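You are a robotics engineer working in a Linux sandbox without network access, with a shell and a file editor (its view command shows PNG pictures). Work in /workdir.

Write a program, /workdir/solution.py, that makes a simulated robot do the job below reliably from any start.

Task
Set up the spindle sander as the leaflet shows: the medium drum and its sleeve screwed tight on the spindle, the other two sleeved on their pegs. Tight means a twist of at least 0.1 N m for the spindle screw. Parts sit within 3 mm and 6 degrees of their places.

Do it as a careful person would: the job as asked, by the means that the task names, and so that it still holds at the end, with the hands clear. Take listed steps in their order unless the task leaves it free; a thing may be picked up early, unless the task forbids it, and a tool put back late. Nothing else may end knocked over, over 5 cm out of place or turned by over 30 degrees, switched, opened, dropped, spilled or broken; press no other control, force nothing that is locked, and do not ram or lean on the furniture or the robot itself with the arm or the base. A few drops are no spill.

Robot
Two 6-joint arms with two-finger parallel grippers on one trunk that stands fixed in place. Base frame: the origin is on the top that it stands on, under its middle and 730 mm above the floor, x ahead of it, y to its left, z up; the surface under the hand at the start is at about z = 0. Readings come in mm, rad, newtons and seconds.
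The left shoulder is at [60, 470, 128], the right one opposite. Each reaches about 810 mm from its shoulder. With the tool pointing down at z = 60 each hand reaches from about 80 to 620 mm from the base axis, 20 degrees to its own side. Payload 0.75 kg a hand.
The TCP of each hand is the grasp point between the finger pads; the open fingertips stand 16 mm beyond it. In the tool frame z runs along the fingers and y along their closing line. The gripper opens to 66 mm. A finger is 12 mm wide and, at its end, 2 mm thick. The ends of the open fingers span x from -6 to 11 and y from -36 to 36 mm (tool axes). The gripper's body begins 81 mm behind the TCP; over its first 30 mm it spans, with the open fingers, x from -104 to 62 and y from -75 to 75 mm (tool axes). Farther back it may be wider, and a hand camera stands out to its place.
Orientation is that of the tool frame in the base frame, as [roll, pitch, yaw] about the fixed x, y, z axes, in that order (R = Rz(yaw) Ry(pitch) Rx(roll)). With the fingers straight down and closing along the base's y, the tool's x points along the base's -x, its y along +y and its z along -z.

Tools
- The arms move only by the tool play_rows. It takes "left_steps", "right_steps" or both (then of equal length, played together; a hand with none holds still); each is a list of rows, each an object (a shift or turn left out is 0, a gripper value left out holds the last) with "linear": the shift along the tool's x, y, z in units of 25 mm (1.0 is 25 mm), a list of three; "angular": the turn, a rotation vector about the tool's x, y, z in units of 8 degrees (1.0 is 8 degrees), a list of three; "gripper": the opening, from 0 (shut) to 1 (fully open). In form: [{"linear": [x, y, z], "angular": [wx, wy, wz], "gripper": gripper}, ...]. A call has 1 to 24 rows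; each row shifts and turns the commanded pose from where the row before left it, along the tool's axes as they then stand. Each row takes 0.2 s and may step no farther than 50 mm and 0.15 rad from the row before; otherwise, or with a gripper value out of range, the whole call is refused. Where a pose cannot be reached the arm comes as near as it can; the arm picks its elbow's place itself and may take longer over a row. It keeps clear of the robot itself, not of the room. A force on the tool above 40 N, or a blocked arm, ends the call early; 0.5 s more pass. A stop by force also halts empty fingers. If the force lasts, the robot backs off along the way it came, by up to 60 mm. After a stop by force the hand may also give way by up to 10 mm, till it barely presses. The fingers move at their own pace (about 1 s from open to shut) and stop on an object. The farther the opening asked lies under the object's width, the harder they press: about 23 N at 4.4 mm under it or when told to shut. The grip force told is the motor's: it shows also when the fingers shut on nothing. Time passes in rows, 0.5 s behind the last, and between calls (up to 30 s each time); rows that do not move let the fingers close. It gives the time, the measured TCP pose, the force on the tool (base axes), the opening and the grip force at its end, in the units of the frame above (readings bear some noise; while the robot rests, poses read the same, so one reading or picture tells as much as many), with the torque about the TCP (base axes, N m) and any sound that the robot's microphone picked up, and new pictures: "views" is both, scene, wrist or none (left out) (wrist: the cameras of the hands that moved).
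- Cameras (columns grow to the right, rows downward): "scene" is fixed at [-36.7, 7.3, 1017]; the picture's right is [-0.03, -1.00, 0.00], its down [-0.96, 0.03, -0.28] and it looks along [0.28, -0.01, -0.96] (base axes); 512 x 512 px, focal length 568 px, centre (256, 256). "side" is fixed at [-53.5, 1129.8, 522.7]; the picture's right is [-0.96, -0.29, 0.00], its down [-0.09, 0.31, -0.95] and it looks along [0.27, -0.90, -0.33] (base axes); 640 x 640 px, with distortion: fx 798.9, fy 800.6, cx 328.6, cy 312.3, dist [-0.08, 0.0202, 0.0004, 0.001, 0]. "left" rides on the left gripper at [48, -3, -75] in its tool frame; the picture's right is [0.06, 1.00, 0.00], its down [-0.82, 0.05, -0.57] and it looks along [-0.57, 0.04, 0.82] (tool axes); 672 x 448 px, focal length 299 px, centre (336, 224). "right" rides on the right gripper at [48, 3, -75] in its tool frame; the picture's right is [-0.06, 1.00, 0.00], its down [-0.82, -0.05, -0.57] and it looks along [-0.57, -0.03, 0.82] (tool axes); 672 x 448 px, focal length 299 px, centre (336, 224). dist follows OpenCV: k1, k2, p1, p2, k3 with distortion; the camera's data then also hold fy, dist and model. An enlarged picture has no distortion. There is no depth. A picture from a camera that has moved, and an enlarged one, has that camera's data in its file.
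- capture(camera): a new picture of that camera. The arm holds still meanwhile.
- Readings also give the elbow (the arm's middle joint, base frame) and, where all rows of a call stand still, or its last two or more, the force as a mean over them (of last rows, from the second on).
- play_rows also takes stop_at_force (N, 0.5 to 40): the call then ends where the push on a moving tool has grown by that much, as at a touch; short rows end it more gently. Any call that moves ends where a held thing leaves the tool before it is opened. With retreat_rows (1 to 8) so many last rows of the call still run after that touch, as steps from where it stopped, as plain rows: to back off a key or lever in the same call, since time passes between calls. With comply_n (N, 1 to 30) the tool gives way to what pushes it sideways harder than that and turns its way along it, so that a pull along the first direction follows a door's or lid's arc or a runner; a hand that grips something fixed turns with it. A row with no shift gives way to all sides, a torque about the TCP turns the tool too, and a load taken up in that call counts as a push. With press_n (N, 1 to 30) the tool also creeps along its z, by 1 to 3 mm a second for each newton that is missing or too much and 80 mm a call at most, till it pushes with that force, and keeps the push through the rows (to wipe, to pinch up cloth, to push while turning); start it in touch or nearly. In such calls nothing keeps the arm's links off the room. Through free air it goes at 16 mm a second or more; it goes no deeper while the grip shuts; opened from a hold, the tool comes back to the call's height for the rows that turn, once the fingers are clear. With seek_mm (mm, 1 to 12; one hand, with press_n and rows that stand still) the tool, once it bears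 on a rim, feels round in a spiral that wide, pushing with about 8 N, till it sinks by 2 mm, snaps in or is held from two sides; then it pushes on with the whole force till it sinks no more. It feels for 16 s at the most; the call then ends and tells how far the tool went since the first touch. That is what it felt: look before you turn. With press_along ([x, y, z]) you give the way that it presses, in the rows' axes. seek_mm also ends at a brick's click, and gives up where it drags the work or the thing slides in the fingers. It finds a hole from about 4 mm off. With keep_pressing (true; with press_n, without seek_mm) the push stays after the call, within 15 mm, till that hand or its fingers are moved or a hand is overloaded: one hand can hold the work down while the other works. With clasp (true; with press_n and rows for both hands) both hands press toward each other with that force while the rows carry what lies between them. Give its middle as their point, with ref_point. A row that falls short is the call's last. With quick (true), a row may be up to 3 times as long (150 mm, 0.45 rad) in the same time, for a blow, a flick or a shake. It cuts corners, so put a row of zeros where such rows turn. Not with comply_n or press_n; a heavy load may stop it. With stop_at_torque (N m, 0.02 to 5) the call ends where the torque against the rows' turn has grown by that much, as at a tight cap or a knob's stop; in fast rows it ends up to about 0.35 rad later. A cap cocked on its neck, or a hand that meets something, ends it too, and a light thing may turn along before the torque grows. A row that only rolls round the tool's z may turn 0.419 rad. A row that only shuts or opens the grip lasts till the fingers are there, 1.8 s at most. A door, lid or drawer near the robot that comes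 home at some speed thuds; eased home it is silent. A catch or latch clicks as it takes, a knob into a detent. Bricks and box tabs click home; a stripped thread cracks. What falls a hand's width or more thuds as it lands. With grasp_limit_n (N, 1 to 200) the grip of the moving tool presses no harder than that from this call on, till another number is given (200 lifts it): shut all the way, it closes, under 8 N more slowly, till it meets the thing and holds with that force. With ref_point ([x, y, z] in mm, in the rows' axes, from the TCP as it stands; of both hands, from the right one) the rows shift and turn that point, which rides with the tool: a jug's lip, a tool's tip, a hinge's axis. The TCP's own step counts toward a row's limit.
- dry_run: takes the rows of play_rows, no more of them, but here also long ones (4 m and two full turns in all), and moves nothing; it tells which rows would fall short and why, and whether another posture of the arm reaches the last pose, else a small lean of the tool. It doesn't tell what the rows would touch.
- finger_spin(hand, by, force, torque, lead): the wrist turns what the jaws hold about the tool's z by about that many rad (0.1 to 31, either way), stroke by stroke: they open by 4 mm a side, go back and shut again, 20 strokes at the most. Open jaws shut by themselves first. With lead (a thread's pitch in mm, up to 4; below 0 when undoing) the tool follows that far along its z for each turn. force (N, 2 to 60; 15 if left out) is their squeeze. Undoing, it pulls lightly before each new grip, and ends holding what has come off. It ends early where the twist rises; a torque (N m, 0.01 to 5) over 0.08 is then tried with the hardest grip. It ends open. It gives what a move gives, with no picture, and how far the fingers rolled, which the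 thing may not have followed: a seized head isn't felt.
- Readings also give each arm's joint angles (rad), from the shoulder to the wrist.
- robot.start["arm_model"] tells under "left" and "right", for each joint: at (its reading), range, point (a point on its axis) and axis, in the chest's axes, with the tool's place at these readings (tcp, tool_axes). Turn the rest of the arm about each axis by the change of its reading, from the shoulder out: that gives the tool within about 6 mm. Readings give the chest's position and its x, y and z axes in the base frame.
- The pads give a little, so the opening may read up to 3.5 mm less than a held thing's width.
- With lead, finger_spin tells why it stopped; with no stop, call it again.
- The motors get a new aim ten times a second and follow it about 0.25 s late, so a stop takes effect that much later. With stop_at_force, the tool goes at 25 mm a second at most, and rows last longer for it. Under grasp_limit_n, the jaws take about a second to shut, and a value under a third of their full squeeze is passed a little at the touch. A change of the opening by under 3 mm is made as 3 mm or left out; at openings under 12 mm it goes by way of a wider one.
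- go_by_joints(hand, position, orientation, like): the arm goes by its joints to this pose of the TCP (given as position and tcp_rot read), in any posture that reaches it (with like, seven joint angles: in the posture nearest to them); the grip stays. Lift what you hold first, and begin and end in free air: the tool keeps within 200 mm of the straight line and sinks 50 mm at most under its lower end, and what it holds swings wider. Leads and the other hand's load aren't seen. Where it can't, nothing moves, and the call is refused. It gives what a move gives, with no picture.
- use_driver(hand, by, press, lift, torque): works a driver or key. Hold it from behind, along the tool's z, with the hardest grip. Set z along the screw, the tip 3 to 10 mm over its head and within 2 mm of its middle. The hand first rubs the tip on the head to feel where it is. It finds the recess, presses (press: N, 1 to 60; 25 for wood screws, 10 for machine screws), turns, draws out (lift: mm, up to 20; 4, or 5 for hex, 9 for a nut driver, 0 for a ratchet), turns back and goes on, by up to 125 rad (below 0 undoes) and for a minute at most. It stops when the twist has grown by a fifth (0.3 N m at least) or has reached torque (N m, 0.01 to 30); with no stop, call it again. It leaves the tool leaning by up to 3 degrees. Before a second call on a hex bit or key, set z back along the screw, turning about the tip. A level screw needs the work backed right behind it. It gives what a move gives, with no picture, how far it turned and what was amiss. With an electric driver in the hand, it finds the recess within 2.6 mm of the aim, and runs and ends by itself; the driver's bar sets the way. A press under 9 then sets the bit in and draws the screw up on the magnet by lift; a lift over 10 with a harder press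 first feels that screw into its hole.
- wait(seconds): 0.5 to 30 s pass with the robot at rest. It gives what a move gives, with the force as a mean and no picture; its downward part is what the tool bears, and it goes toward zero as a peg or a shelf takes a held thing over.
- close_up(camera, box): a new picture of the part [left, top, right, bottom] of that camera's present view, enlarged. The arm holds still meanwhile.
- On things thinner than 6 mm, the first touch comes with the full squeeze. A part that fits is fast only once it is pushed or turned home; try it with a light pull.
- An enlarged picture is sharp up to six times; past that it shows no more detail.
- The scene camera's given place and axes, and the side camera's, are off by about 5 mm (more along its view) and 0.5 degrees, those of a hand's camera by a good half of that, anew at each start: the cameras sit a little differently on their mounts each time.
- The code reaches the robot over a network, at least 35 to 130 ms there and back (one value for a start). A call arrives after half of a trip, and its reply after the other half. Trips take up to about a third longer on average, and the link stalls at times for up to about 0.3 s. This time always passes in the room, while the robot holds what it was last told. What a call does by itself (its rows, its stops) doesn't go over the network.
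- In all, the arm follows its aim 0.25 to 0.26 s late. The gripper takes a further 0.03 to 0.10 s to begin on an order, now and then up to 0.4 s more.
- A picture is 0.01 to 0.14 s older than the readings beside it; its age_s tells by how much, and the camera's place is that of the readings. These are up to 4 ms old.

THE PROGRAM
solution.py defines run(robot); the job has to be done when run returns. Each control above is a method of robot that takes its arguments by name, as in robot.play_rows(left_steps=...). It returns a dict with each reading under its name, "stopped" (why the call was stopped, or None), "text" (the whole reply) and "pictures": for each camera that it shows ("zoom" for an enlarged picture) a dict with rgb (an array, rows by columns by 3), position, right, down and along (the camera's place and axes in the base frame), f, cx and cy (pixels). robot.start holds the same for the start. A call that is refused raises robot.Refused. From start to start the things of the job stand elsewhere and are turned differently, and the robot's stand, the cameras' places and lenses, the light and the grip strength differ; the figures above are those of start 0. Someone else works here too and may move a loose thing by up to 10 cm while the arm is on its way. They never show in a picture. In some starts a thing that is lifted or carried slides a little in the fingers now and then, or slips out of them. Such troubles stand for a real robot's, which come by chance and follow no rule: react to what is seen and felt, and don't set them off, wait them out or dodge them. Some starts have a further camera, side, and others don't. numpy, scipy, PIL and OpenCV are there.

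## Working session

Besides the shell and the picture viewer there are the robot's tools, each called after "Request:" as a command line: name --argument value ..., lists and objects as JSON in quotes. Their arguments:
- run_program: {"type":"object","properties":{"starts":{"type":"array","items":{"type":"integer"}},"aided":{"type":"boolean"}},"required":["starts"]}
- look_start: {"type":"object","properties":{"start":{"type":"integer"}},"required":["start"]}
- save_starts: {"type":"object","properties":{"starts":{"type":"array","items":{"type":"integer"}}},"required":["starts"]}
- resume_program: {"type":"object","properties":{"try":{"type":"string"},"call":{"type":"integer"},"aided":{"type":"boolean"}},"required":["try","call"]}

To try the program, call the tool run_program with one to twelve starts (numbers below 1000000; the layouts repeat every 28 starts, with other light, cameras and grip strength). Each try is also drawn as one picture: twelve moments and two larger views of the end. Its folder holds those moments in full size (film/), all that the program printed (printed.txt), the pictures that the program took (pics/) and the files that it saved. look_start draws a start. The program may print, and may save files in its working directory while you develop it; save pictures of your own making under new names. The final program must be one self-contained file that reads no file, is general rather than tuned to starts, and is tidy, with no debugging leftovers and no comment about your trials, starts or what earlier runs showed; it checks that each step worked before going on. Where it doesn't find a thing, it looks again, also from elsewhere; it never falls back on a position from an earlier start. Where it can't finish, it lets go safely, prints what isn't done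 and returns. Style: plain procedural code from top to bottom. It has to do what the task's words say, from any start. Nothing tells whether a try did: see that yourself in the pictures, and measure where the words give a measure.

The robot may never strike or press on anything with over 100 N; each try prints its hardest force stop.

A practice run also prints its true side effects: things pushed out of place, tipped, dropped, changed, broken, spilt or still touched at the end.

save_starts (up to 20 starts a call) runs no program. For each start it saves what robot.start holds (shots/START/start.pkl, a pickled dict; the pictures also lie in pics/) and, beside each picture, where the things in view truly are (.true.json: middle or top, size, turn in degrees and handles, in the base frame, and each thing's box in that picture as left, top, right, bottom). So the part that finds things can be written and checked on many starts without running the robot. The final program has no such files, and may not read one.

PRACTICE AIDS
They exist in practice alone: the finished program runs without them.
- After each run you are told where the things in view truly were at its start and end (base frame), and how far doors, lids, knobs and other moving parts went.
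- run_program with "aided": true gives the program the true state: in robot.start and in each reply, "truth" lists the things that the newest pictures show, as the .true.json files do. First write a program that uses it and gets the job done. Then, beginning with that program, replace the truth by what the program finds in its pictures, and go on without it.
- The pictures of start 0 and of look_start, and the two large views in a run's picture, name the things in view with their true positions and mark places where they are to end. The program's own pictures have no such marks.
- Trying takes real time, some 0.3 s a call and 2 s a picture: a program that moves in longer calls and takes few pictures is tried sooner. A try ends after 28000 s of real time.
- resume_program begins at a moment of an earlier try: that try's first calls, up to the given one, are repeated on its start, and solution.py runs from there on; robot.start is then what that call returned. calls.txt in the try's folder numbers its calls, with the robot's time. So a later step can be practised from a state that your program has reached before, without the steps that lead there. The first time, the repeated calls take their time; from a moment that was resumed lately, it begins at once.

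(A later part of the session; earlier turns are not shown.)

```bash
cd /workdir && cat src/f_look.py src/g_survey.py
```

```text
# ---------------------------------------------------------------- looking through a hand's camera

def enlarged(robot, camera, whole, around=None, radius=0):
    """A picture free of distortion, enlarged to a ball given in the camera's frame if there is one."""
    size = np.array(whole.free.shape[::-1])
    half, middle = size / 2, size / 2
    if around is not None:
        half = half * np.clip(radius * whole.f / around[2] / half[1], 1 / 5.5, 1)
        middle = np.clip(project(whole, around), half, size - half)
    corners = np.r_[middle - half, middle + half].round().astype(int).tolist()
    return as_picture(robot.close_up(camera=camera, box=corners)['pictures']['zoom'])


def snap(arm, around=None, radius=0):
    """A picture from the hand's camera with the fingers masked."""
    pic = enlarged(arm.robot, arm.hand, arm.camera, around, radius)
    pic.view = tool_now(arm) @ arm.mount
    pic.bare = pic.free.copy()
    mask_fingers(pic, arm.mount, arm.width)
    return pic


def find_sander(cell, pic, expected, reach):
    """The sander's pose as a picture shows it, searched within reach pixels of the expected one, or None."""
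    def outline(eye):
        return sander_edges(eye, cell.fitted)

    guess = invert(pic.view) @ expected
    if reach > 40:
        turns = [(0, 0, a * DEG) for a in (-7, -3.5, 0, 3.5, 7)]
        guess = slide_outline(pic, variants(guess, np.zeros(3), (0.93, 1, 1.07), turns), outline, reach)
        guess = fit_outline(pic, guess, outline, [20, 20, 20, 0.08, 0.08, 0.08], (12, 10, 8, 6))[0]
    elif reach:
        guess = slide_outline(pic, [guess], outline, reach)
    pose, share, count = fit_outline(pic, guess, outline, [5, 5, 5] + [0.02 if reach > 40 else 0.005] * 3)
    log('  sander', show('sander', pic, [(pose, outline, True)] + ([(pic.held[1], lambda e: part_edges(pic.held[0], e), False)] if pic.held else [])), round(share, 2), count, (pic.view @ pose)[:3, 3] - expected[:3, 3], turn_vector((pic.view @ pose)[:3, :3] @ expected[:3, :3].T) / DEG)  #DBG
    return pic.view @ pose if share > 0.55 and count > 30 else None


def fit_mount(arm, pic):
    """How far the camera sits off its nominal mount, in six numbers, from the fingers' outline, or None."""
    bare = Record(**{**vars(pic), 'free': pic.bare, 'maps': None})
    edges, tip = finger_edges(arm.width), frame(origin=FINGER_TIP)
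    edges[:, :3] -= FINGER_TIP
    guess = slide_outline(bare, [invert(nominal_mount(arm.hand)) @ tip], lambda eye: edges, 20)
    pose, share, _ = fit_outline(bare, guess, lambda eye: edges, [4, 4, 4, 0.008, 0.008, 0.008], (8, 6, 4, 3, 2))
    if share < .85: log('  mount', show('mount', bare, [(pose, lambda eye: edges, True)]), round(share, 2), (tip @ invert(pose))[:3, 3])  #DBG
    step = invert(nominal_mount(arm.hand)) @ tip @ invert(pose)
    return np.r_[step[:3, 3], turn_vector(step[:3, :3])] if share > 0.6 else None


def calibration_poses(cell, arm, count):
    """Tool poses that show the sander from well apart."""
    solids, shape, choices = solids_of(cell, arm), hand_shape(FULL_OPENING), []
    middle = carry(cell.sander, [30, 0, 0])
    for heading in heading_from(arm.hand, middle) + np.arange(-120, 121, 20) * DEG:
        for slant in np.array([12, 25, 38, 50, 58]) * DEG:
            axes = pointing_down(heading, slant - 35 * DEG)
            eye = middle + 235 * np.array([-np.cos(heading) * np.tan(slant), -np.sin(heading) * np.tan(slant), 1])
            q = joints_of(arm.hand, frame(axes, eye - axes @ arm.mount[:3, 3]))
            if joint_room(q) > 0.05 and clearance(solids, arm.hand, q, shape) > 40:
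                choices.append((slant, q))
    steep = max(40 * DEG, min(slant for slant, _ in choices) + 10 * DEG)
    choices = [q for slant, q in choices if slant < steep]
    chosen = [min(choices, key=lambda q: abs(q[5]) + abs(q[3]))]
    while len(chosen) < count:
        chosen.append(max(choices, key=lambda q: min(np.linalg.norm((q - c) * [2, 2, 2, 2, 2, 1]) for c in chosen)))
    return [tool_of(arm.hand, q) for q in chosen[:1] + sorted(chosen[1:], key=lambda q: q[5])]


def solve_calibration(cell, views, mounts, start):
    """The joint offsets, camera mounts and sander pose that best explain the views taken so far."""
    doubt = np.r_[OFFSET_DOUBT, MOUNT_DOUBT, OFFSET_DOUBT, MOUNT_DOUBT, SANDER_DOUBT]

    def apply(x):
        for arm, part in zip(cell.arms, (x * doubt)[:18].reshape(2, 9)):
            arm.offsets = part[:6]
            arm.mount = frame(turn(part[6:]), FINGER_TIP - turn(part[6:]) @ FINGER_TIP) @ mounts[arm.hand]
        cell.sander = start @ nudge((x * doubt)[18:])

    def residuals(x):
        apply(x)
        errors = [invert(cell.sander) @ tool_of(arm.hand, q + arm.offsets) @ arm.mount @ seen for arm, q, seen in views]
        return np.concatenate([x] + [np.r_[e[:3, 3] / 0.8, turn_vector(e[:3, :3]) / 0.005] for e in errors])

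    found = least_squares(residuals, np.zeros(24), loss='soft_l1', f_scale=2, ftol=1e-4)
    apply(found.x)
    if len(views) in (5, 10): log('  calib', (found.x * doubt)[:18] / DEG, cell.sander[:3, 3], cell.sander[:2, 2] / DEG, 'worst', np.abs(found.fun[24:]).reshape(-1, 6).max(1))  #DBG


def calibrate(cell):
    """Looks at the sander with each hand. Returns whether both saw it often enough."""
    views, mounts, start = [], {arm.hand: arm.mount for arm in cell.arms}, cell.sander
    for arm in cell.arms[::-1]:
        steps, seen = [], 0
        for goal in calibration_poses(cell, arm, 5):
            travel(cell, arm, goal, FULL_OPENING)
            pic = snap(arm)
            steps += [step for step in [fit_mount(arm, pic)] if step is not None]
            sander = find_sander(cell, pic, cell.sander, 90 if seen < 2 else 44)
            if steps:
                mounts[arm.hand] = nominal_mount(arm.hand) @ nudge(np.median(steps, axis=0))
            if sander is not None:
                seen += 1
                views.append((arm, arm.q, invert(pic.view) @ sander))
                solve_calibration(cell, views, mounts, start)
        park(cell, arm)
        if seen < 2:
            return False
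    return True


def fit_part(pic, name, guess, doubt, reach, width=None):
    """A part's pose in the camera's frame and the share of its outline that fits, searched within reach mm.

    With a width, the part is the one in the fingers, which squeeze a soft part out of round.
    """
    part, held = PARTS[name], width is None
    middle = np.array([0, 0, part.h / 2])
    oval = np.array([1, 1 if held or part.h < 30 else min(1, (width + PAD_GIVE) / 2 / part.r), 1])

    def outline(eye):
        return part_edges(name, eye / oval + middle) * np.tile(oval, 2) - np.r_[middle, 0, 0, 0]

    DBG.outline = lambda e: outline(e - middle) + np.r_[middle, 0, 0, 0]  #DBG
    pose = guess @ frame(origin=middle)
    depth = max(pose[2, 3], 40)
    turns = [np.zeros(3)] + [np.eye(3)[axis] * share * doubt[3 + axis] for axis in (0, 1)
                             for share in (-1, -0.5, 0.5, 1) if doubt[3 + axis] > 0.05]
    scales = 1 + np.linspace(-1, 1, 3) * min(reach, doubt[2], 6) / depth
    pose = slide_outline(pic, variants(pose, np.zeros(3), scales, turns), outline,
                         int(np.clip(reach * pic.f / depth, 4, 70)), held)
    first = np.clip(1.5 * pic.f / depth, 4, 10)
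    pose, share, _ = fit_outline(pic, pose, outline, doubt, (first, 0.7 * first, 0.5 * first, 2, 2), held)
    for step in (0.03, 0.015):
        scales = 1 + np.array([-step, step]) * min(1, doubt[2] / 4)
        tries = [fit_outline(pic, slide_outline(pic, [other], outline, 6, held), outline, doubt, (3, 2, 2), held)[:2]
                 for other in variants(pose, np.zeros(3), scales)]
        pose, share = max([(pose, share + 0.02)] + tries, key=lambda found: found[1])
    return pose @ frame(origin=-middle), min(share, 1)


def find_part(arm, name, expected, reach):
    """A loose part's pose from a close look at where it is expected, or None."""
    part = PARTS[name]
    middle = carry(invert(tool_now(arm) @ arm.mount) @ expected, [0, 0, part.h / 2])
    pic = snap(arm, middle, np.hypot(part.r, part.h / 2) + reach + 6)
    slant = abs(expected[2, 2])
    doubt = [reach / 2 + 2] * 3 + ([0.01, 0.01] if slant > 0.97 else [0.12, 0.1 if slant > 0.3 else 0.02]) + [0.001]
    pose, share = fit_part(pic, name, invert(pic.view) @ expected, doubt, reach)
    log('  part', name, show('part', pic, [(pose, lambda e: part_edges(name, e), True)]), round(share, 2), carry(pic.view @ pose, [0, 0, part.h / 2]), carry(pic.view @ pose, [0, 0, part.h / 2]) - carry(expected, [0, 0, part.h / 2]), (pic.view @ pose)[:3, 2])  #DBG
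    return pic.view @ pose if share > 0.55 else None


def measure_grasp(arm):
    """Measures from a close look how the held part sits in the fingers. Returns whether it was seen there."""
    name, part = arm.held, PARTS[arm.held]
    guess = invert(arm.mount) @ arm.grasp
    pic = snap(arm, carry(guess, [0, 0, part.h * 0.6]), np.hypot(part.r, part.h / 2) + 8)
    for doubt, reach in (([1.5, 0.4, 1.5, 0.01, 0.015, 0.001], 3), ([5, 0.4, 5, 0.01, 0.2, 0.001], 14)):
        pose, share = fit_part(pic, name, guess, doubt, reach, arm.width)
        log('  held', name, show('held', pic, [(pose, DBG.outline, False)]), round(share, 2), (invert(guess) @ pose)[:3, 3], turn_vector((invert(guess) @ pose)[:3, :3]) / DEG, 'y', carry(arm.mount @ pose, [0, 0, PARTS[name].grip])[1].round(2))  #DBG
        if share > 0.5:
            arm.grasp = arm.mount @ pose
            return True
    return False


def grasp_unchanged(arm, pic):
    """Whether a picture shows the held part where it was measured."""
    known = invert(arm.mount) @ arm.grasp
    pose, share = fit_part(pic, arm.held, known, [1, 0.4, 1, 0.01, 0.03, 0.001], 3, arm.width)
    ends = [[0, 0, 0], [0, 0, PARTS[arm.held].h]]
    moved = np.abs(project(pic, carry(pose, ends)) - project(pic, carry(known, ends))).max()
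    if not (share > 0.45 and moved < 1.8): log('  changed', round(share, 2), round(moved, 1))  #DBG
    return share > 0.45 and moved < 1.8


# ---------------------------------------------------------------- mapping the bench with the scene camera

def bench_picture(robot, whole):
    """The work area in one sharp picture, joined from enlarged tiles of the scene camera's view."""
    side, back = len(whole.free), invert(whole.view)
    area = project(whole, carry(back, corners_of(slab(frame(origin=BENCH_MIDDLE), WORK_HALF, 0, 90))))
    low, high = np.clip(area.min(0), 0, side), np.clip(area.max(0), 0, side)
    counts = np.ceil((high - low) / (TILE * whole.f / carry(back, BENCH_MIDDLE)[2]) - 0.2).astype(int)
    step = int(min(np.ceil(((high - low) / counts).max()), side // counts.max()))
    origin = np.clip(np.round((low + high - step * counts) / 2), 0, side - step * counts).astype(int)
    hull, tiles = cv2.convexHull(area.astype(np.float32)), {}
    for column, row in np.ndindex(*counts):
        corner = origin + step * np.array([column, row])
        if cv2.pointPolygonTest(hull, (corner + step / 2).tolist(), True) > -0.4 * step:
            reply = robot.close_up(camera='scene', box=np.r_[corner, corner + step].tolist())
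            tiles[column, row] = reply['pictures']['zoom']
    (column, row), first = next(iter(tiles.items()))
    size = len(first['rgb'])
    rgb, taken = np.zeros((counts[1] * size, counts[0] * size, 3), np.uint8), np.zeros(counts[::-1], bool)
    for (i, j), tile in tiles.items():
        rgb[j * size:(j + 1) * size, i * size:(i + 1) * size], taken[j, i] = tile['rgb'], True
    pic = as_picture(dict(first, rgb=rgb, cx=first['cx'] + column * size, cy=first['cy'] + row * size))
    pic.free &= cv2.erode(np.kron(taken, np.ones((size, size), np.uint8)), np.ones((9, 9), np.uint8)) > 0
    return pic


def from_above(pic, middle, half, grain):
    """A picture as taken from the same place looking straight down: half mm round a point, grain mm a pixel."""
    eye, axes = pic.view[:3, 3], np.array([[0, -1, 0], [-1, 0, 0], [0, 0, -1.0]])
    size = (2 * np.broadcast_to(half, 2)[::-1] / grain).astype(int)
    f, centre = (eye[2] - middle[2]) / grain, (size - 1) / 2 - ((middle - eye) @ axes)[:2] / grain
    rays = np.dstack([(np.stack(np.meshgrid(*map(np.arange, size)), -1) - centre) / f, np.ones(size[::-1])])
    pixels = np.clip(project(pic, rays @ axes.T @ pic.view[:3, :3]), -9, 9999).astype(np.float32)
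    coarser = grain * pic.f / np.linalg.norm(middle - eye)
    image = sample(cv2.GaussianBlur(pic.image, (0, 0), 0.45 * coarser) if coarser > 1.6 else pic.image, pixels)
    free = cv2.erode(cv2.remap(pic.free.view(np.uint8), pixels, None, cv2.INTER_NEAREST), np.ones((5, 5)), borderValue=0)
    view = Record(image=image, f=f, centre=centre, view=frame(axes, eye), free=free > 0, held=None, maps=None)
    view.rgb = np.clip(image, 0, 255).astype(np.uint8)  #DBG
    return view


def silhouette(pic, points):
    """Which pixels the hull of these points covers."""
    mask = np.zeros(pic.free.shape, np.uint8)
    pixels = np.clip(project(pic, carry(invert(pic.view), points)), -9999, 9999)
    return cv2.fillConvexPoly(mask, cv2.convexHull(pixels.round().astype(np.int32)), 1) > 0


def corners_of(solid, margin=0):
    """Points whose hull is a box or cylinder, grown by a margin."""
    pose, half, is_round = solid
    plan = circle_edges([0, 0, 0], 1, 20)[:, :2] if is_round else [(-1, -1), (-1, 1), (1, -1), (1, 1)]
    return carry(pose, np.array([(x, y, z) for x, y in plan for z in (-1, 1)]) * (half + margin))


def tints(pic, grain):
    """Brightness, redness and yellowness of each pixel against its surroundings, as logarithms."""
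    logs = np.log(pic.image + 3) @ np.float32([[1 / 3, 1, 0], [1 / 3, -1, 1], [1 / 3, 0, -1]])
    weight = pic.free.astype(np.float32)
    for _ in range(2):
        around = [cv2.blur(cv2.blur(layer, (int(90 / grain),) * 2), (int(90 / grain),) * 2)
                  for layer in (logs * weight[..., None], weight)]
        found = logs - around[0] / (around[1][..., None] + 1e-4)
        weight = pic.free / (1 + np.square(found / np.float32([0.3, 0.1, 0.1])).sum(2) ** 2)
    return found


def peaks(pic, strength, spread, count):
    """Directions from the camera to the highest points of a map, smoothed over so many pixels."""
    smooth = cv2.GaussianBlur(strength * pic.free, (0, 0), spread)
    tops = (smooth == cv2.dilate(smooth, np.ones((2 * int(spread) + 3,) * 2))) & (smooth > 0.1 * smooth.max())
    pixels = np.argwhere(tops)[np.argsort(-smooth[tops])[:count], ::-1]
    return np.c_[(pixels - pic.centre) / pic.f, np.ones(len(pixels))] @ pic.view[:3, :3].T


def at_level(pic, ray, level):
    return pic.view[:3, 3] + ray * (level - pic.view[2, 3]) / ray[2]


def match(pic, guesses, outline, reach, doubt):
    """The pose in the base frame that fits best, starting from the guesses, and its share of the outline."""
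    pose = slide_outline(pic, [invert(pic.view) @ guess for guess in guesses], outline, reach)
    pose, share, _ = fit_outline(pic, pose, outline, doubt)
    return pic.view @ pose, share


def spot_sander(cell, pic):
    """The sander's pose, searched all over a picture, or None."""
    def outline(eye):
        return sander_edges(eye, cell.fitted)

    top, square = from_above(pic, BENCH_MIDDLE + SANDER_LEVEL * UP, WORK_HALF, 4), rectangle_edges(0, [82.5, 82.5], 8)
    found = [(None, 0.55)]
    for x, y in np.ndindex(2, 5):
        guesses = [invert(top.view) @ frame(about_z(a * DEG), (230 + 200 * x, 200 * y - 400, SANDER_LEVEL))
                   for a in range(0, 90, 5)]
        place = (top.view @ slide_outline(top, guesses, lambda eye: square, 28))[:3, 3]
        guesses = [frame(about_z(a * DEG), place) for a in range(0, 360, 4)]
        found.append(match(from_above(pic, place, 230, 1.6), guesses, outline, 8, [9, 9, 12, 0.04, 0.04, 0.05]))
    pose = max(found, key=lambda choice: choice[1])[0]
    log('sander', np.sort([s for _, s in found])[::-1][:3])  #DBG
    if pose is None:
        return None
    pose = match(from_above(pic, pose[:3, 3], 230, 0.7), [pose], outline, 2, [4, 4, 10, 0.04, 0.04, 0.02])[0]
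    return frame(pose[:3, :3], at_level(pic, pose[:3, 3] - pic.view[:3, 3], SANDER_LEVEL))


def spot_board(cell, pic):
    """The poses of the board and of the leaflet behind it. The leaflet's is None if it does not show."""
    top = from_above(pic, BENCH_MIDDLE + BOARD_TOP * UP, np.add(WORK_HALF, 60), 2)
    mask_solids(top, sander_solids(cell))
    guesses = [frame(about_z(a * DEG), BENCH_MIDDLE + BOARD_TOP * UP) for a in np.arange(-12, 12.1, 0.75)]
    board, share = match(top, guesses, board_edges, 80, [9, 9, 9, 0.006, 0.006, 0.02])
    log('board', round(share, 2))  #DBG
    if share < 0.45:
        return None, None
    board = frame(about_z(np.arctan2(board[1, 0], board[0, 0])), at_level(pic, board[:3, 3] - pic.view[:3, 3], BOARD_TOP))
    guesses = [board @ frame(about_z(a * DEG), (LEAFLET_FOOT, y, -BOARD_TOP))
               for a in range(-10, 11) for y in range(-240, 241, 40)]
    leaflet, share = match(top, guesses, leaflet_edges, 16, [9, 9, 4, 0.006, 0.02, 0.02])
    log('leaflet', round(share, 2))  #DBG
    return board, leaflet if share > 0.5 else None


def mask_solids(pic, solids, margin=3):
    for solid in solids:
        corners = corners_of(solid, margin)
        pic.free &= ~silhouette(pic, np.minimum(corners, [np.inf, np.inf, min(pic.view[2, 3] - 20, 280)]))


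def floor_under(cell, name, place):
    """The level of what a part would rest on at a place."""
    x, y, _ = carry(invert(cell.board), place)
    if name in STANDS and np.hypot(*np.subtract((x, y), STANDS[name][:2])) < 20:
        return BOARD_TOP + STANDS[name][2]
    return BOARD_TOP * (abs(x) < BOARD_HALF[0] and abs(y) < BOARD_HALF[1])


def resting(name, place, floor, heading=0.0, tilt=0.0):
    """A part's pose with its middle over a place, its axis tilted toward a heading, touching the floor."""
    axes = about_z(heading) @ about_y(tilt)
    pose = frame(axes, place - axes[:, 2] * PARTS[name].h / 2)
    return shifted(pose, (floor - foot_level(name, pose)) * UP)


def stances(cell, pic, name, ray):
    """The ways in which a part could rest on a line of sight, in groups of like ones."""
    part, place = PARTS[name], at_level(pic, ray, BOARD_TOP + 5)
    floor = floor_under(cell, name, place)
    if name == 'screw':
        groups = [[(floor, heading, SCREW_TILT) for heading in HEADINGS]]
    elif part.h > 30:
        groups = [[(floor, 0, 0)], [(floor, heading, np.pi / 2) for heading in np.arange(0, 180, 10) * DEG]]
    else:
        groups = [[(floor, 0, 0)]]
        local = carry(invert(cell.board), place)[:2]
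        for axis in np.flatnonzero(np.abs(np.abs(local) - BOARD_HALF) < part.r):
            outward = cell.board[:2, axis] * np.sign(local[axis])
            groups.append([(0, np.arctan2(outward[1], outward[0]), tilt * DEG) for tilt in (20, 30, 40, 50)])
    levels = [[resting(name, np.zeros(3), *stance) for stance in group] for group in groups]
    return [[shifted(pose, at_level(pic, ray, middle_of(name, pose)[2]) * [1, 1, 0]) for pose in group]
            for group in levels]


def colour_fit(pic, likeness, name, pose):
    """How much more of its colour there is on a part's outline than just outside it."""
    part = PARTS[name]
    pieces = [(SHANK_RADIUS, 0, SHANK_LENGTH), (part.r, SHANK_LENGTH, part.h)] if name == 'screw' else [(part.r, 0, part.h)]
    inner, whole, outer = (np.any([silhouette(pic, corners_of(cylinder(pose, *piece), margin)) for piece in pieces], 0)
                           for margin in (0, 1.5, 6))
    inner &= ~np.all([silhouette(pic, corners_of(cylinder(pose, part.bore, z, z))) for z in (0, part.h)], 0)
    return (likeness[inner & pic.free].sum() / (inner.sum() + 1)
            - likeness[outer & ~whole & pic.free].sum() / ((outer & ~whole).sum() + 1))


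def spot_parts(cell, pic, names, least=0.18):
    """The poses of those of the named parts that a picture shows with at least that score."""
    top = from_above(pic, BENCH_MIDDLE + 30 * UP, WORK_HALF, 1.2)
    fixed = sander_solids(cell) + fixed_solids(cell)
    mask_solids(top, fixed)
    for arm in cell.arms:
        if tool_now(arm)[2, 3] < pic.view[2, 3] - 300:
            top.free &= ~silhouette(top, carry(tool_now(arm), 1.1 * hand_shape(FULL_OPENING)[:, :3]))
    tint, choices = tints(top, 1.2), []
    for name in names:
        part = PARTS[name]
        usual, spread = np.float32(COLOURS[part.colour])
        likeness = np.exp(-0.5 * np.square((tint - usual) / spread).sum(2))
        for ray in peaks(top, likeness, 0.6 * part.r + 1, 12 if name == 'screw' else 6):
            near = from_above(pic, at_level(top, ray, 30), part.h / 2 + part.r + 35, 0.35 if name == 'screw' else 0.6)
            mask_solids(near, fixed)
            for guesses in stances(cell, top, name, ray):
                doubt = [5, 5, 1, 0.002, 0.002, 0.002] if guesses[0][2, 2] > 0.99 else [1, 5, 5, 0.1, 0.02, 0.002]
                pose, share = match(near, guesses, lambda eye: part_edges(name, eye), 24, doubt)
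                misses = sum(np.linalg.norm(middle_of(name, pose) - place) < 20 for place in cell.misses[name])
                choices.append((0.7 ** misses * share * max(colour_fit(top, likeness, name, pose), 0) ** 0.5, name, pose))
                DBG.more[id(pose)] = share, colour_fit(top, likeness, name, pose)  #DBG
    found = {}
    DBG.choices, DBG.top = choices, top  #DBG
    for score, name, pose in sorted(choices, key=lambda choice: -choice[0]):
        apart = [np.linalg.norm(middle_of(name, pose) - middle_of(other, known)) > PARTS[other].r
                 for other, known in found.items()]
        if score > least and name not in found and all(apart):
            found[name] = pose
    return found


def loose_names(cell):
    return [name for name in PARTS if name not in cell.fitted and all(arm.held != name for arm in cell.arms)]


def survey(cell):
    """Parks the arms and maps the bench anew. Returns whether the sander and the board are known."""
    for arm in cell.arms:
        park(cell, arm)
    pic = bench_picture(cell.robot, cell.camera)
    savepic(pic, 'bench%d.pkl' % DBG.t)  #DBG
    pic.view = shifted(pic.view, cell.scene_shift)
    sander = spot_sander(cell, pic)
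    if sander is not None and not (cell.mapped and np.abs(carry(invert(cell.sander) @ sander, [[0, 0, 0], [99, 0, 0]])
                                                          - [[0, 0, 0], [99, 0, 0]]).max() < 7):
        log('sander at', sander[:3, 3], sander[:2, 2] / DEG)  #DBG
        cell.sander = sander
    if sander is not None and not cell.mapped:
        board, cell.leaflet = spot_board(cell, pic)
        if board is not None:
            cell.board, cell.mapped = board, True
    if cell.mapped:
        cell.parts = spot_parts(cell, pic, loose_names(cell))
        log('survey', DBG.t, *['%s %s' % (n, np.r_[middle_of(n, p), p[2, 2] * 100].round()) for n, p in cell.parts.items()])  #DBG
    return cell.mapped
```

```bash
cd /workdir && cat src/h_plan.py src/i_work.py
```

```text
# ---------------------------------------------------------------- choosing a hand and a grasp

def grasp_pose(name, lean):
    """The tool's pose in a part's frame when it holds the part at that lean."""
    axes = pointing_down(0, lean)
    return frame(axes, THINGS[name].grip * UP - axes @ THINGS[name].pad)


def tip_level(tool):
    """The height of the fingertips' lower corner, for a tool whose closing line is level."""
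    return carry(tool, FINGER_TIP + [[-5, 0, 0], [5, 0, 0]])[:, 2].min()


def foot_level(name, pose):
    """The height of a part's lowest point."""
    part, slant = PARTS[name], np.hypot(*pose[:2, 2])
    rims = [(0, SHANK_RADIUS), (SHANK_LENGTH, part.r)] if name == 'screw' else [(0, part.r), (part.h, part.r)]
    return min(pose[2, 3] + z * pose[2, 2] - radius * slant for z, radius in rims)


def off_the_ground(name, pose, tool):
    """A grasp raised so that the fingertips stay above what the part lies on."""
    floor = foot_level(name, pose)
    if name == 'washer' and abs(floor - BOARD_TOP - STANDS[name][2]) < 4:
        floor = BOARD_TOP
    return shifted(tool, max(0, floor + 0.3 - tip_level(tool)) * UP)


def opening_for(name):
    return min(FULL_OPENING, 2 * PARTS[name].r + 18)


def release_level(name, grasp):
    """The level on the sander at which a part is let go."""
    return max(PARTS[name].seat[2], PARTS[name].stop - tip_level(invert(grasp)))


def pose_cost(solids, hand, tool, heights, shape):
    """How awkward the poses at these heights above a tool pose are; infinite if one cannot be taken."""
    joints = [joints_of(hand, shifted(tool, height * UP)) for height in heights]
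    room = min(joint_room(q) for q in joints)
    if room < 0.02:
        return np.inf
    gaps = np.min([room_to(solids, hand, q, shape) for q in joints], axis=0)
    gaps[:SURFACES, :FINGER_END_POINTS] = np.inf
    gaps = gaps.min(1)
    if gaps.min() < 0:
        return np.inf
    return 0.3 / (min(room, 0.5) + 0.05) + (8 / (gaps[gaps < 30] + 2) - 0.25).sum() + 0.1 * abs(joints[0][5])


def best_pick(solids, hand, name, pose, lean):
    """The cost, the part's pose and the tool's pose of the best way to take a part at that lean."""
    part, shape = PARTS[name], hand_shape(opening_for(name))
    ends = [pose] if name in ('screw', 'clamp disc') else [pose, pose @ frame(about_y(np.pi), part.h * UP)]
    choices = [(np.inf, None, None)]
    for end in ends:
        downhill = np.arctan2(-end[2, 1], -end[2, 0])
        for heading in HEADINGS if end[2, 2] > 0.97 else (downhill, downhill + np.pi):
            turned = end @ frame(about_z(heading))
            tool = off_the_ground(name, turned, turned @ grasp_pose(name, lean))
            if tool[2, 2] < -np.cos(52 * DEG):
                cost = pose_cost(solids, hand, tool, (0, 25, 60), shape) + 2 * (1 + tool[2, 2])
                choices.append((cost + 1.0 * (headroom(hand, tool) < 90), turned, tool))
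    return min(choices, key=lambda choice: choice[0])


def headroom(hand, tool):
    """How far the tool can rise straight up from a pose, up to 100 mm."""
    return next((h for h in range(100, 0, -10) if joint_room(joints_of(hand, shifted(tool, h * UP))) > 0), 0)


def best_seat(cell, solids, hand, name, grasp):
    """The cost and the held part's pose of the best heading at which to fit it."""
    part, shape = PARTS[name], hand_shape(2 * PARTS[name].r + 5)
    level = release_level(name, grasp)
    heights = np.linspace(0, max(part.entry + 35 - level, 50), 3)
    seats = [seat_pose(cell.sander, name, level) @ frame(about_z(heading)) for heading in HEADINGS]
    choices = [(pose_cost(solids, hand, seat @ invert(grasp), heights, shape), seat) for seat in seats]
    return min(choices, key=lambda choice: choice[0])


def fitting_leans(name):
    """The leans at which a part may be fitted, each with its cost. At these the camera sees its lower end."""
    if name == 'screw':
        return [(lean * DEG, abs(lean + 50) / 10) for lean in (-58, -54, -50, -46, -42)]
    if PARTS[name].h > 30:
        return [(lean * DEG, abs(lean) / 12) for lean in (-30, 0, 8, 15, 22, 30)]
    return [(lean * DEG, abs(lean) / 7) for lean in (-30, -22, -15, -8, 0, 8, 15, 22, 30)]


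def plan_fitting(cell, name, pose):
    """The cheapest way to take a part from a pose straight to its seat; the cost is infinite if there is none."""
    best = Record(cost=np.inf)
    for arm in cell.arms:
        solids = solids_of(cell, but=name)
        for lean, cost in sorted(fitting_leans(name), key=lambda choice: choice[1]):
            if cost + 1 > best.cost:
                break
            pick_cost, turned, tool = best_pick(solids, arm.hand, name, pose, lean)
            if cost + pick_cost < best.cost:
                cost += pick_cost + best_seat(cell, solids, arm.hand, name, invert(grasp_pose(name, lean)))[0]
                if cost < best.cost:
                    best = Record(cost=cost, arm=arm, pose=turned, tool=tool, lean=lean, spot=None)
    return best


# ---------------------------------------------------------------- picking and fitting

def miss_of(arm, goal, point):
    """The way from a point of the tool to where the goal pose has it."""
    return carry(goal, point) - carry(tool_now(arm), point)


def sink(arm, goal, point, axis=UP, push=5):
    """Lowers the tool along an axis to a pose or till it pushes with that force. Returns how far it stays short."""
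    free = arm.force @ axis
    beyond = max(-2.5, (goal - tool_aimed(arm))[:3, 3] @ axis)
    for step in range(10):
        if not go_straight(arm, shifted(goal, -beyond * axis), 6):
            break
        short = -miss_of(arm, goal, point) @ axis
        log('   sink', round(beyond, 1), round(short, 1), arm.force)  #DBG
        if short < 0.7 or arm.force @ axis - free > push or beyond > 12:
            break
        lag = arm.aim - arm.trim - arm.q
        arm.trim = arm.trim + 0.35 * np.clip(lag, -0.012, 0.012) * [0, 1, 0, 0, 0, 0]
        beyond += np.clip(0.4 * short, 1, 3)
    return -miss_of(arm, goal, point) @ axis


def rise(arm, height, axis=UP, step=12):
    """Lifts the tool along an axis, as far as the arm reaches. Returns whether the move ran to its end."""
    tool = tool_aimed(arm)
    return go_straight(arm, shifted(tool, min(height, max(headroom(arm.hand, tool), 10)) * axis), step)


def holding(arm, name):
    return -5 < arm.width - 2 * THINGS[name].r < 2


def shift_of(name, old, new):
    """How far a part's ends have moved between two poses."""
    ends = [[0, 0, 0], [0, 0, max(PARTS[name].h, PARTS[name].r)]]
    a, b = carry(old, ends), carry(new, ends)
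    return min(np.linalg.norm(a - other, axis=1).max() for other in ([b, b[::-1]] if PARTS[name].h > 30 else [b]))


def look_over(cell, arm, name):
    """Updates the map from a hand's camera. Returns how far things round the named part stood off it, or None."""
    seen = spot_parts(cell, snap(arm), loose_names(cell), 0.45)
    part, expected = PARTS[name], seen.pop(name, cell.parts[name])
    middle = carry(invert(tool_now(arm) @ arm.mount), middle_of(name, expected))
    pic = snap(arm, middle, np.hypot(part.r, part.h / 2) + 45)
    seen.update(spot_parts(cell, pic, [name], 0.25))
    log('  over', show('over', pic, [(invert(pic.view) @ seen.get(name, expected), lambda e: part_edges(name, e), True)]), np.sort([c[0] for c in DBG.choices])[::-1][:3], {n: round(shift_of(n, cell.parts[n], p)) for n, p in seen.items() if n in cell.parts})  #DBG
    shifts = [shift_of(other, cell.parts[other], pose) if other in cell.parts else np.inf for other, pose in seen.items()
              if np.linalg.norm(pose[:3, 3] - expected[:3, 3]) < 130]
    cell.parts.update(seen)
    return max(shifts) if name in seen else None


def approach(cell, name):
    """Brings a hand over a part. Returns the plan for it, or None if the part is not where the map has it."""
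    for attempt in range(4):
        plan = plan_fitting(cell, name, cell.parts[name])
        log('plan', name, round(plan.cost, 1), plan.arm.hand, round(plan.lean / DEG), DBG.t)  #DBG
        for other in cell.arms:
            if other is not plan.arm:
                park(cell, other)
        travel(cell, plan.arm, shifted(plan.tool, headroom(plan.arm.hand, plan.tool) * UP), FULL_OPENING)
        shift = look_over(cell, plan.arm, name)
        if shift is None:
            return None
        if shift < 5:
            break
    return plan


def pick(cell, arm, name, pose, tool):
    """Takes a part with the planned grasp. Returns whether the hand holds it, lifted."""
    part = PARTS[name]
    top = carry(pose, [[0, 0, 0], [0, 0, part.h]])[:, 2].max() + part.r * np.hypot(*pose[:2, 2])
    hover = top + 9 - tip_level(tool)
    grasp, leeway = invert(pose) @ tool, [1.0, 2.0] if name == 'screw' else [2.0, min(2.0, 31.2 - part.r)]
    for height, reach in ((hover + 25, 9), (hover, 4)):
        come_down(arm, shifted(tool, min(height, headroom(arm.hand, tool)) * UP), 0.9)
        pose = find_part(arm, name, pose, reach)
        if pose is None:
            rise(arm, 100)
            return False
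        tool = off_the_ground(name, pose, pose @ grasp)
    set_opening(arm, opening_for(name))
    for attempt in range(6):
        miss = miss_of(arm, tool, part.pad) * [1, 1, 0]
        log('  pick miss', miss[:2], (miss_of(arm, tool, part.pad)[2] + hover).round(1))  #DBG
        if abs(miss @ tool[:3, 1]) < leeway[1] and np.linalg.norm(np.cross(miss, tool[:3, 1])) < leeway[0]:
            break
        come_down(arm, shifted(tool, hover * UP))
    short = sink(arm, tool, part.pad)
    log('  at grasp', miss_of(arm, tool, part.pad), arm.force, DBG.t)  #DBG
    if short < 3:
        set_opening(arm, 0, grasp_limit_n=part.squeeze)
        log('  width', arm.width - 2 * part.r, DBG.reply[arm.hand + '_gripper_force'])  #DBG
        if holding(arm, name):
            arm.held, arm.grasp = name, invert(tool_now(arm)) @ pose
            arm.grasp = frame(about_y(np.arctan2(arm.grasp[0, 2], arm.grasp[2, 2])), arm.grasp[:3, 3] * [1, 0, 1])
            del cell.parts[name]
            if rise(arm, 100) and holding(arm, name):
                return True
    arm.held = None
    set_opening(arm, opening_for(name))
    rise(arm, 100)
    return False


def tool_for(arm, seat):
    """The tool's pose that puts the held part on a seat while turning it as little as can be."""
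    axes = tool_aimed(arm)[:3, :3] @ arm.grasp[:3, :3]
    return frame(swing(axes[:, 2], seat[:3, 2]) @ axes, seat[:3, 3]) @ invert(arm.grasp)


def sight(cell, arm, sander, reach):
    """From one picture, the held part's place in the fingers and the sander's pose; None if either is unclear."""
    pic = snap(arm)
    if not (holding(arm, arm.held) and (grasp_unchanged(arm, pic) or measure_grasp(arm))):
        return None
    pic.held = arm.held, invert(arm.mount) @ arm.grasp
    return find_sander(cell, pic, sander, reach)


def held_on(arm, sander, name):
    """The held part's pose over its seat, with heights counted as on the sander."""
    return invert(seat_pose(sander, name, 0)) @ tool_now(arm) @ arm.grasp


def fit_on(cell, arm, name):
    """Carries the held part to its seat and lets it go there. Returns whether it went on."""
    part = PARTS[name]
    measure_grasp(arm)
    cost, seat = best_seat(cell, solids_of(cell, but=name), arm.hand, name, arm.grasp)
    axis, sander = cell.sander[:3, 2], cell.sander
    above = shifted(seat, (part.entry + 35 - release_level(name, arm.grasp)) * axis) @ invert(arm.grasp)
    if not travel(cell, arm, above):
        return False
    for height, gain, reach in ((20, 1.0, 24), (9, 0.8, 6)):
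        come_down(arm, tool_for(arm, seat_pose(sander, name, part.entry + height)), gain)
        sander = sight(cell, arm, sander, reach)
        if sander is None:
            return False
    for attempt in range(14):
        come_down(arm, tool_for(arm, seat_pose(sander, name, part.entry + 4.5)), 0.6)
        sander = sight(cell, arm, sander, 0)
        if sander is None:
            return False
        over = held_on(arm, sander, name)
        log(' hover', over[:3, 3] - part.entry * UP, over[:2, 2] / DEG, arm.force)  #DBG
        if np.hypot(*over[:2, 3]) > 0.7 + 0.05 * attempt:
            continue
        level = max(release_level(name, arm.grasp), part.entry - 6)
        sink(arm, tool_for(arm, seat_pose(sander, name, level)), arm.grasp[:3, 3], axis)
        sander = sight(cell, arm, sander, 0)
        if sander is None:
            return False
        over = held_on(arm, sander, name)
        log(' entered', over[:3, 3] - part.entry * UP, over[:2, 2] / DEG, arm.force)  #DBG
        if over[2, 3] < min(level + 2.5, part.entry - 2):
            break
    else:
        return False
    goal = tool_for(arm, seat_pose(sander, name, release_level(name, arm.grasp)))
    if over[2, 3] > release_level(name, arm.grasp) + 10:
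        go_straight(arm, shifted(goal, 6 * axis), 5, stop_at_force=20)
    short = sink(arm, goal, arm.grasp[:3, 3], axis)
    over = held_on(arm, sander, name)
    log(' down', round(short, 1), over[:3, 3] - part.seat[2] * UP, over[:2, 2] / DEG, arm.force)  #DBG
    set_opening(arm, 2 * part.r + 6)
    arm.held = None
    cell.fitted.append(name)
    rise(arm, max(part.entry, part.seat[2] + part.h) + 25 - carry(invert(sander) @ tool_now(arm), FINGER_TIP)[2], axis)
    return True


def tighten(cell):
    """Turns the screw in from above. Returns whether it is tight."""
    solids, shape = solids_of(cell, but='screw'), hand_shape(20)
    choices = []
    for arm in cell.arms:
        for heading in HEADINGS:
            tool = seat_pose(cell.sander, 'screw') @ frame(pointing_down(heading), (0, 0, 20 + 16.2 + 1))
            choices.append((pose_cost(solids, arm.hand, tool, (0, 20, 45), shape) + abs(joints_of(arm.hand, tool)[5]), arm, tool))
    cost, arm, tool = min(choices, key=lambda choice: choice[0])
    log('===== tighten', arm.hand, round(cost, 1))  #DBG
    for other in cell.arms:
        if other is not arm:
            park(cell, other)
    grasp, sander, axis = invert(cell.sander) @ tool, cell.sander, cell.sander[:3, 2]
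    travel(cell, arm, shifted(tool, 60 * axis), 40)
    for height, reach in ((40, 24), (28, 4), (28, 0)):
        come_down(arm, shifted(sander @ grasp, height * axis), 0.9)
        sander = find_sander(cell, snap(arm), sander, reach)
    guess = invert(tool_now(arm) @ arm.mount) @ seat_pose(sander, 'screw', 66)
    pic = snap(arm, carry(guess, [0, 0, 15]), 30)
    pose, share = fit_part(pic, 'screw', guess, [1, 1, 6, 0.05, 0.05, 0.001], 8)
    screw = invert(sander) @ pic.view @ pose
    log(' screw', show('screw', pic, [(pose, lambda e: part_edges('screw', e), True)]), share, screw[:3, 3], screw[:2, 2] / DEG)  #DBG
    level = screw[2, 3] - PARTS['screw'].seat[2]
    set_opening(arm, 22)
    log(sink(arm, shifted(sander @ grasp, (level - 1) * axis), FINGER_TIP * UP, axis), miss_of(arm, shifted(sander @ grasp, (level - 1) * axis), FINGER_TIP * UP))
    for k in range(5):
        reply = cell.robot.finger_spin(hand=arm.hand, by=31, force=15, torque=0.15, lead=1.0)
        take_readings(arm, reply)
        log(reply['text'][:900], [k for k in reply], (invert(sander) @ tool_now(arm))[:3, 3], arm.q - arm.aim + arm.trim)
        show('spin', snap(arm), [])
        if reply['stopped']:
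            break
    return True
```

```bash
cd /workdir && cat dev/res.py dev/xh.py dev/x11.py dev/h6.py dev/dbg.py dev/lib.py dev/k2.py; cat build.py; cat lg
```

```text
RESUME='/workdir/runs/019_start0/screw.pkl'
import pickle
class Counter:
    def __init__(s, r): s.r = r; s.n = 0; s.start = r.start; s.Refused = r.Refused
    def __getattr__(s, k):
        def f(**kw):
            s.n += 1; return getattr(s.r, k)(**kw)
        return f
def dump(cell, name):
    pickle.dump((cell.robot.n, Record(**{**vars(cell), 'robot': None, 'arms': [Record(**{**vars(a), 'robot': None}) for a in cell.arms]})), open(name.replace(' ', '_') + '.pkl', 'wb'))
    log('dump', name, 'call', cell.robot.n)
def load(robot, f):
    robot.n, cell = pickle.load(open(f, 'rb')); cell.robot = robot
    for a in cell.arms: a.robot = robot
    return cell
def fit_driver(pic, guess, lowest, doubt, reach):
    mid = frame(origin=DRIVER.grip * UP)
    o = lambda eye: driver_edges(eye + DRIVER.grip * UP, lowest) - np.r_[DRIVER.grip * UP, 0, 0, 0]
    pose = slide_outline(pic, variants(guess @ mid, np.zeros(3), (0.94, 1, 1.06)), o, reach, False) if reach else guess @ mid
    pose, share, _ = fit_outline(pic, pose, o, doubt, (10, 8, 6, 4, 3, 2), False)
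    log('  driver', show('driver', pic, [(pose, o, False)]), round(share, 2), (invert(guess @ mid) @ pose)[:3, 3], turn_vector((invert(guess @ mid) @ pose)[:3, :3]) / DEG)
    return pose @ invert(mid), share
def run(robot):
    robot = Counter(robot); cell = load(robot, RESUME); DBG.t=robot.start['t']; DBG.reply=robot.start; log('=====')
    left,arm=cell.arms; park(cell,left)
    D = cell.board @ frame(about_z(-90 * DEG), np.add(TOOL_BLOCK, (BLOCK_TOP - SOCKET_DEPTH) * UP)); G = grasp_pose('driver', DRIVER_LEAN)
    travel(cell, arm, shifted(D @ G, 100 * D[:3, 0] + 20 * UP), FULL_OPENING)
    for back, reach in ((90, 50), (52, 20), (52, 6)):
        come_down(arm, shifted(D @ G, back * D[:3, 0]), 0.9)
        pic = snap(arm); pose, share = fit_driver(pic, invert(pic.view) @ D, SOCKET_DEPTH, [6, 6, 6, .02, .02, .05], reach); D = pic.view @ pose
    log(D[:3, 3], D[:2, 2] / DEG)
    go_straight(arm, D @ G, 8); log('miss', miss_of(arm, D @ G, DRIVER.pad) @ D[:3, :3], arm.force)
    set_opening(arm, 0, grasp_limit_n=200); log(arm.width, arm.force)
    arm.held, arm.grasp = 'driver', invert(tool_now(arm)) @ D
    def look():
        pic = snap(arm, carry(invert(arm.mount) @ arm.grasp, 95 * UP), 62)
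        arm.grasp = arm.mount @ fit_driver(pic, invert(arm.mount) @ arm.grasp, 0, [2, 1, 2, .02, .04, .03], 10)[0]
    look()
    rise(arm, 100, step=8); log(arm.width, arm.force, (tool_now(arm) @ arm.grasp)[:3, 3]); look()
    show('tip', snap(arm, carry(invert(arm.mount) @ arm.grasp, 15 * UP), 20), [(invert(arm.mount) @ arm.grasp, driver_edges, False)])
    cell.socket = D
    dump(cell, 'driver')
    cv2.imwrite('side.png',robot.close_up(camera='side',box=[280,200,360,280])['pictures']['zoom']['rgb'][...,::-1])
exec(open('/workdir/dev/lib.py').read())
names='rc low nose nlow px p0 p1 shaft send bit cone tip hy'.split()
P0=np.array([5.1,112.7,14.3,94.5,13.8,128,192,3.4,23,3.05,8.5,.8,21])
def E(P,eye,lowest):
    rc,low,nose,nlow,px,p0,p1,shaft,send,bit,cone,tip,hy=P
    flat=21-rc; low=low+rc; fy=hy-rc
    sides = np.vstack([flank_edges((flat, y), rc, low, 220 - rc, eye, 20) for y in (-fy, fy)])
    ray = unit((eye - [flat, 0, low]) * [1, 0, 1]); foot = np.array([flat, 0, low]) + rc * np.array([ray[2], 0, -ray[0]])
    patch = [(21.3, y, z) for y, z in ((-px, p0), (px, p0), (px, p1), (-px, p1))]
    arc=circle_edges([0,0,nlow],nose,40); arc=arc[(arc[:,0]>0)]; arc=arc[~behind_handle(arc[:,:3],eye)]
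    sh=[flank_edges((0,0),shaft,send,86,eye,24),flank_edges((0,0),bit,cone,send,eye,6)]+[line_edges([0,s*bit,cone],[0,s*tip,0],6) for s in (-1,1)]
    c=circle_edges([0,0,send],shaft,16); sh.append(c[c[:,0]>1]); sh=np.vstack(sh)
    sh=sh[(sh[:,2]>lowest)&~behind_cylinder(sh[:,:3],eye,nose+.5,nlow,120)&~behind_handle(sh[:,:3],eye)]
    return np.vstack([sides[np.abs(sides[:, 1]) > fy], line_edges(foot - [0, fy, 0], foot + [0, fy, 0], 14),*(line_edges(a, b, 14) for a, b in zip(patch, np.roll(patch, 1, 0))),arc,sh])
L=[loadpic('runs/029_start0/d%03d.pkl'%n) for n in (1,2,3,4,5,6)]
pics=[l[0] for l in L]; M=frame(origin=178*UP); poses=[l[1][0] for l in L]; poses[5]=poses[5]@M; low=[64,64,64,64,0,0]; P=P0.copy()
O=lambda P,k:(lambda e:E(P,e+178*UP,low[k])-[0,0,178,0,0,0])
for k in range(5):
    g=poses[k]@frame(origin=[0,0,2 if k==0 else 11]); poses[k]=slide_outline(pics[k],variants(g,np.zeros(3),(.94,.97,1,1.03,1.06)),O(P,k),8)
def fit(r):
    for k in range(5): poses[k],sh,_=fit_outline(pics[k],poses[k],O(P,k),[3,3,3,.03,.03,.03],(r,r,3)); S.append(round(sh,2))
    poses[5]=poses[4]
for it in range(8):
    S=[]; fit(max(3,8-2*it))
    for j in range(len(P)):
        ds=np.linspace(-1,1,13)*(3 if it<2 else 1 if it<5 else .4); sc=[]
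        for d in ds:
            Q=P.copy(); Q[j]+=d; t=0
            for k,(p,g) in enumerate(zip(pics,poses)):
                e=visible_edges(p,g,O(Q,k),False); px,tt=project_edges(p,g,e); nn,o,s=search_across(p,px,tt,3); t+=(np.exp(-o**2/2.)*np.minimum(s,15)).mean()
            sc.append(t-.02*abs(d))
        P[j]+=ds[np.argmax(sc)]
    print(dict(zip(names,P.round(1).tolist())),S)
for p,g in zip(pics,poses): print((p.view@g@invert(M))[:3,3],(p.view@g)[:2,2]/DEG)
grid([overlay(p,[(g,O(P,k),False)]) for k,(p,g) in enumerate(zip(pics,poses))][2:],2,672)


def overlay(pic, items, scale=1):
    im = cv2.resize(np.clip(255 * (pic.rgb / 255.) ** 0.75, 0, 255).astype(np.uint8), None, fx=scale, fy=scale, interpolation=cv2.INTER_CUBIC)
    for k, (pose, outline, held) in enumerate(items):
        e = visible_edges(pic, pose, outline, held)
        for u in project(pic, carry(pose, e[:, :3])):
            cv2.circle(im, (int(((u[0] + .5) * scale - .5) * 16), int(((u[1] + .5) * scale - .5) * 16)), 14, [(0, 255, 255), (255, 0, 255), (0, 255, 0)][k % 3], -1, cv2.LINE_AA, 4)
    return im


DBG = Record(n=0, verbose=False, keep=True, more={})
import builtins


def log(*a):
    with open('log.txt', 'a') as f: builtins.print(*a, file=f)

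np.set_printoptions(precision=2, suppress=True, linewidth=170)


def savepic(pic, f):
    import pickle
    pickle.dump(('bench', Record(f=pic.f, centre=pic.centre, view=pic.view, held=None, png=cv2.imencode('.png', pic.rgb)[1], free=np.packbits(pic.free)), []), open(f, 'wb'))


def show(tag, pic, items):
    DBG.n += 1
    cv2.imwrite('d%03d_%s.jpg' % (DBG.n, tag.replace(' ', '_')), overlay(pic, items)[..., ::-1], [cv2.IMWRITE_JPEG_QUALITY, 90])
    if items and DBG.keep:
        import pickle
        pickle.dump((tag, Record(f=pic.f, centre=pic.centre, view=pic.view, held=pic.held, png=cv2.imencode('.png', pic.rgb)[1], free=np.packbits(pic.free)), [i[0] for i in items]), open('d%03d.pkl' % DBG.n, 'wb'))
    return DBG.n
import glob,pickle,sys,json; sys.path.insert(0,"/workdir")
for f in sorted(glob.glob('/workdir/src/*.py'))+['/workdir/dev/dbg.py']: exec(compile(open(f).read(),f,'exec'))
def grid(ims,n,w=None):
    if w: ims=[cv2.resize(i,(w,w*i.shape[0]//i.shape[1]),interpolation=cv2.INTER_AREA) for i in ims]
    H=max(i.shape[0] for i in ims); W=max(i.shape[1] for i in ims)
    ims=[np.pad(i,((0,H-i.shape[0]),(0,W-i.shape[1]),(0,0))) for i in ims]
    ims=ims+[ims[0]*0]*(-len(ims)%n)
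    cv2.imwrite('/workdir/v/m.png',np.vstack([np.hstack(ims[i:i+n]) for i in range(0,len(ims),n)])[...,::-1])
TN={'washer':'bottom washer','medium drum':'medium rubber drum','medium sleeve':'medium sanding sleeve','throat ring':'throat ring','clamp disc':'clamp disc','screw':'spindle screw','large drum':'large rubber drum','small drum':'small rubber drum','large sleeve':'large sanding sleeve','small sleeve':'small sanding sleeve'}
def loadpic(f):
    tag,p,poses=pickle.load(open(f,'rb'))
    rgb=cv2.imdecode(p.png,1)
    pic=as_picture(dict(rgb=rgb,right=p.view[:3,0],down=p.view[:3,1],along=p.view[:3,2],position=p.view[:3,3],f=p.f,cx=p.centre[0]+.5,cy=p.centre[1]+.5))
    pic.bare=pic.free.copy(); pic.free=np.unpackbits(p.free)[:rgb.shape[0]*rgb.shape[1]].reshape(rgb.shape[:2]).astype(bool); pic.held=p.held
    return pic,poses
def sub(f,a,b,c=1):
    s=open(f).read(); assert a in s,(f,a); open(f,'w').write(s.replace(a,b,c))
exec(open('/workdir/dev/lib.py').read())
exec(open('/workdir/dev/tr.py').read().split('def save_scene')[0])
def truth(i):
    T={}
    for f in glob.glob(f'/workdir/shots/{i}/pics/*.true.json'):
        t=json.load(open(f)); t=t if isinstance(t,list) else t.get('things',t)
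        T.update({x['name']:x for x in t})
    return T
def mkcell(i):
    T=truth(i); cell=Record(arms=[Record(hand=h) for h in HANDS],fitted=[],parts={},leaflet=None); truth_survey(cell,list(T.values())); return cell,T
if __name__=='__main__':
  for i in range(28):
    cell,T=mkcell(i); d=T['electric cross screwdriver']; D=frame(about_z((d['yaw']+90)*DEG),[*d['centre'][:2],18])
    out=[]
    for lean in (-60,-70,-80):
      for hd in (90,-90):
        ax=pointing_down((hd+180)*DEG,lean*DEG); g=frame(ax,185*UP-ax@[3,0,6])
        r=min(joint_room(joints_of('right',shifted(D@g,h*UP))) for h in (0,50,100))
        out.append('%d/%d %.2f'%(lean,hd,r))
      best=max((min(joint_room(joints_of('right',cell.sander@frame(about_z(h),(0,0,76+z))@g)) for z in (-10,40)),round(h/DEG)) for h in HEADINGS)
      out.append('S%.2f |'%best[0])
    print(i,*out)
# usage: build.py final | build.py [extra files]  -> solution.py
import sys,glob
src=''.join(open(f).read() for f in sorted(glob.glob('/workdir/src/*.py')))
if sys.argv[1:]==['final']:
    src=''.join(l for l in src.splitlines(True) if '#DBG' not in l)
else:
    src+=open('/workdir/dev/dbg.py').read()+''.join('\n\n'+open(f).read() for f in sys.argv[1:])
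compile(src,'solution.py','exec')
open('/workdir/solution.py','w').write(src); print(len(src.splitlines()),'lines')
#!/bin/bash
# lg [rundir] : last run's log from the first part on
d=${1:-$(ls -d /workdir/runs/* | tail -1)}; sed -n '/=====/,$p' $d/log.txt | sed 's/  */ /g; s/\[ /[/g; s/ \]/]/g'
```

```bash
cd /workdir && cat dev/ed.py && python3 dev/h6.py | tail -8; cat runs/029_start0/calls.txt | tail -8; ./lg runs/029_start0
```

```text
def sub(f,a,b,c=1):
    f='/workdir/'+f; s=open(f).read(); assert a in s,(f,a); open(f,'w').write(s.replace(a,b,c))
def setfn(f,name,text):
    """replace (or append) a top-level function"""
    import re
    f='/workdir/'+f; s=open(f).read(); m=re.search(r'^def %s\(.*?(?=^\n\n(?:def |# ---)|\Z)'%name,s,re.S|re.M); text=text.strip('\n')+'\n'
    s=s[:m.start()]+text+s[m.end():] if m else s+'\n\n'+text
    open(f,'w').write(s)
{'rc': 6.5, 'low': 112.7, 'nose': 14.0, 'nlow': 95.1, 'px': 13.7, 'p0': 127.5, 'p1': 192.0, 'shaft': 3.5, 'send': 24.4, 'bit': 3.1, 'cone': 4.5, 'tip': 1.5, 'hy': 21.2} [0.81, 0.7, 0.69, 0.75, 0.84]
{'rc': 6.6, 'low': 112.6, 'nose': 14.0, 'nlow': 95.1, 'px': 13.6, 'p0': 127.5, 'p1': 192.0, 'shaft': 3.5, 'send': 24.1, 'bit': 3.1, 'cone': 4.1, 'tip': 1.7, 'hy': 21.2} [0.8, 0.7, 0.71, 0.75, 0.84]
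[ 424.79 -378.68   17.14] [-1.49  0.93]
[ 424.48 -378.69   17.69] [-1.28  0.46]
[ 424.68 -378.42   18.21] [-1.34  0.32]
[ 425.43 -376.61   14.38] [-1.41 -0.07]
[ 422.93 -378.2   106.1 ] [-0.4   0.19]
[ 422.93 -378.2   106.1 ] [-0.4   0.19]
295 453.8 s close_up
296 456.2 s play_rows
297 457.6 s play_rows
298 457.6 s close_up
299 461.7 s play_rows
300 461.8 s close_up
301 461.9 s close_up
302 462.0 s close_up
=====
travel left 0 0 10.9 [31. 277.]
travel right 0 1 5.4 [183. 61.]
 driver 1 0.61 [-3.82 -7.11 -2.12] [1.4 0.63 0.9]
 driver 2 0.57 [1.68 -0.46 -10.06] [-0.33 -0.34 2.24]
 driver 3 0.56 [0.4 1.33 0.68] [0.44 0.4 -5.96]
[425.88 -375.05 6.57] [-1.51 -0.7]
miss [-3.51 0.4 6.55] [3.1 -2. -0.5]
42.1 [2.6 -1.7 0.2]
 driver 4 0.3 [-0.48 0.42 -1.2] [0.19 -1.42 0.38]
42.1 [0.4 -0.6 -5.3] [423.86 -381.32 97.1]
 driver 5 0.5 [-0. -0.28 -1.07] [-0.22 1.03 0.7]
dump driver call 301
```

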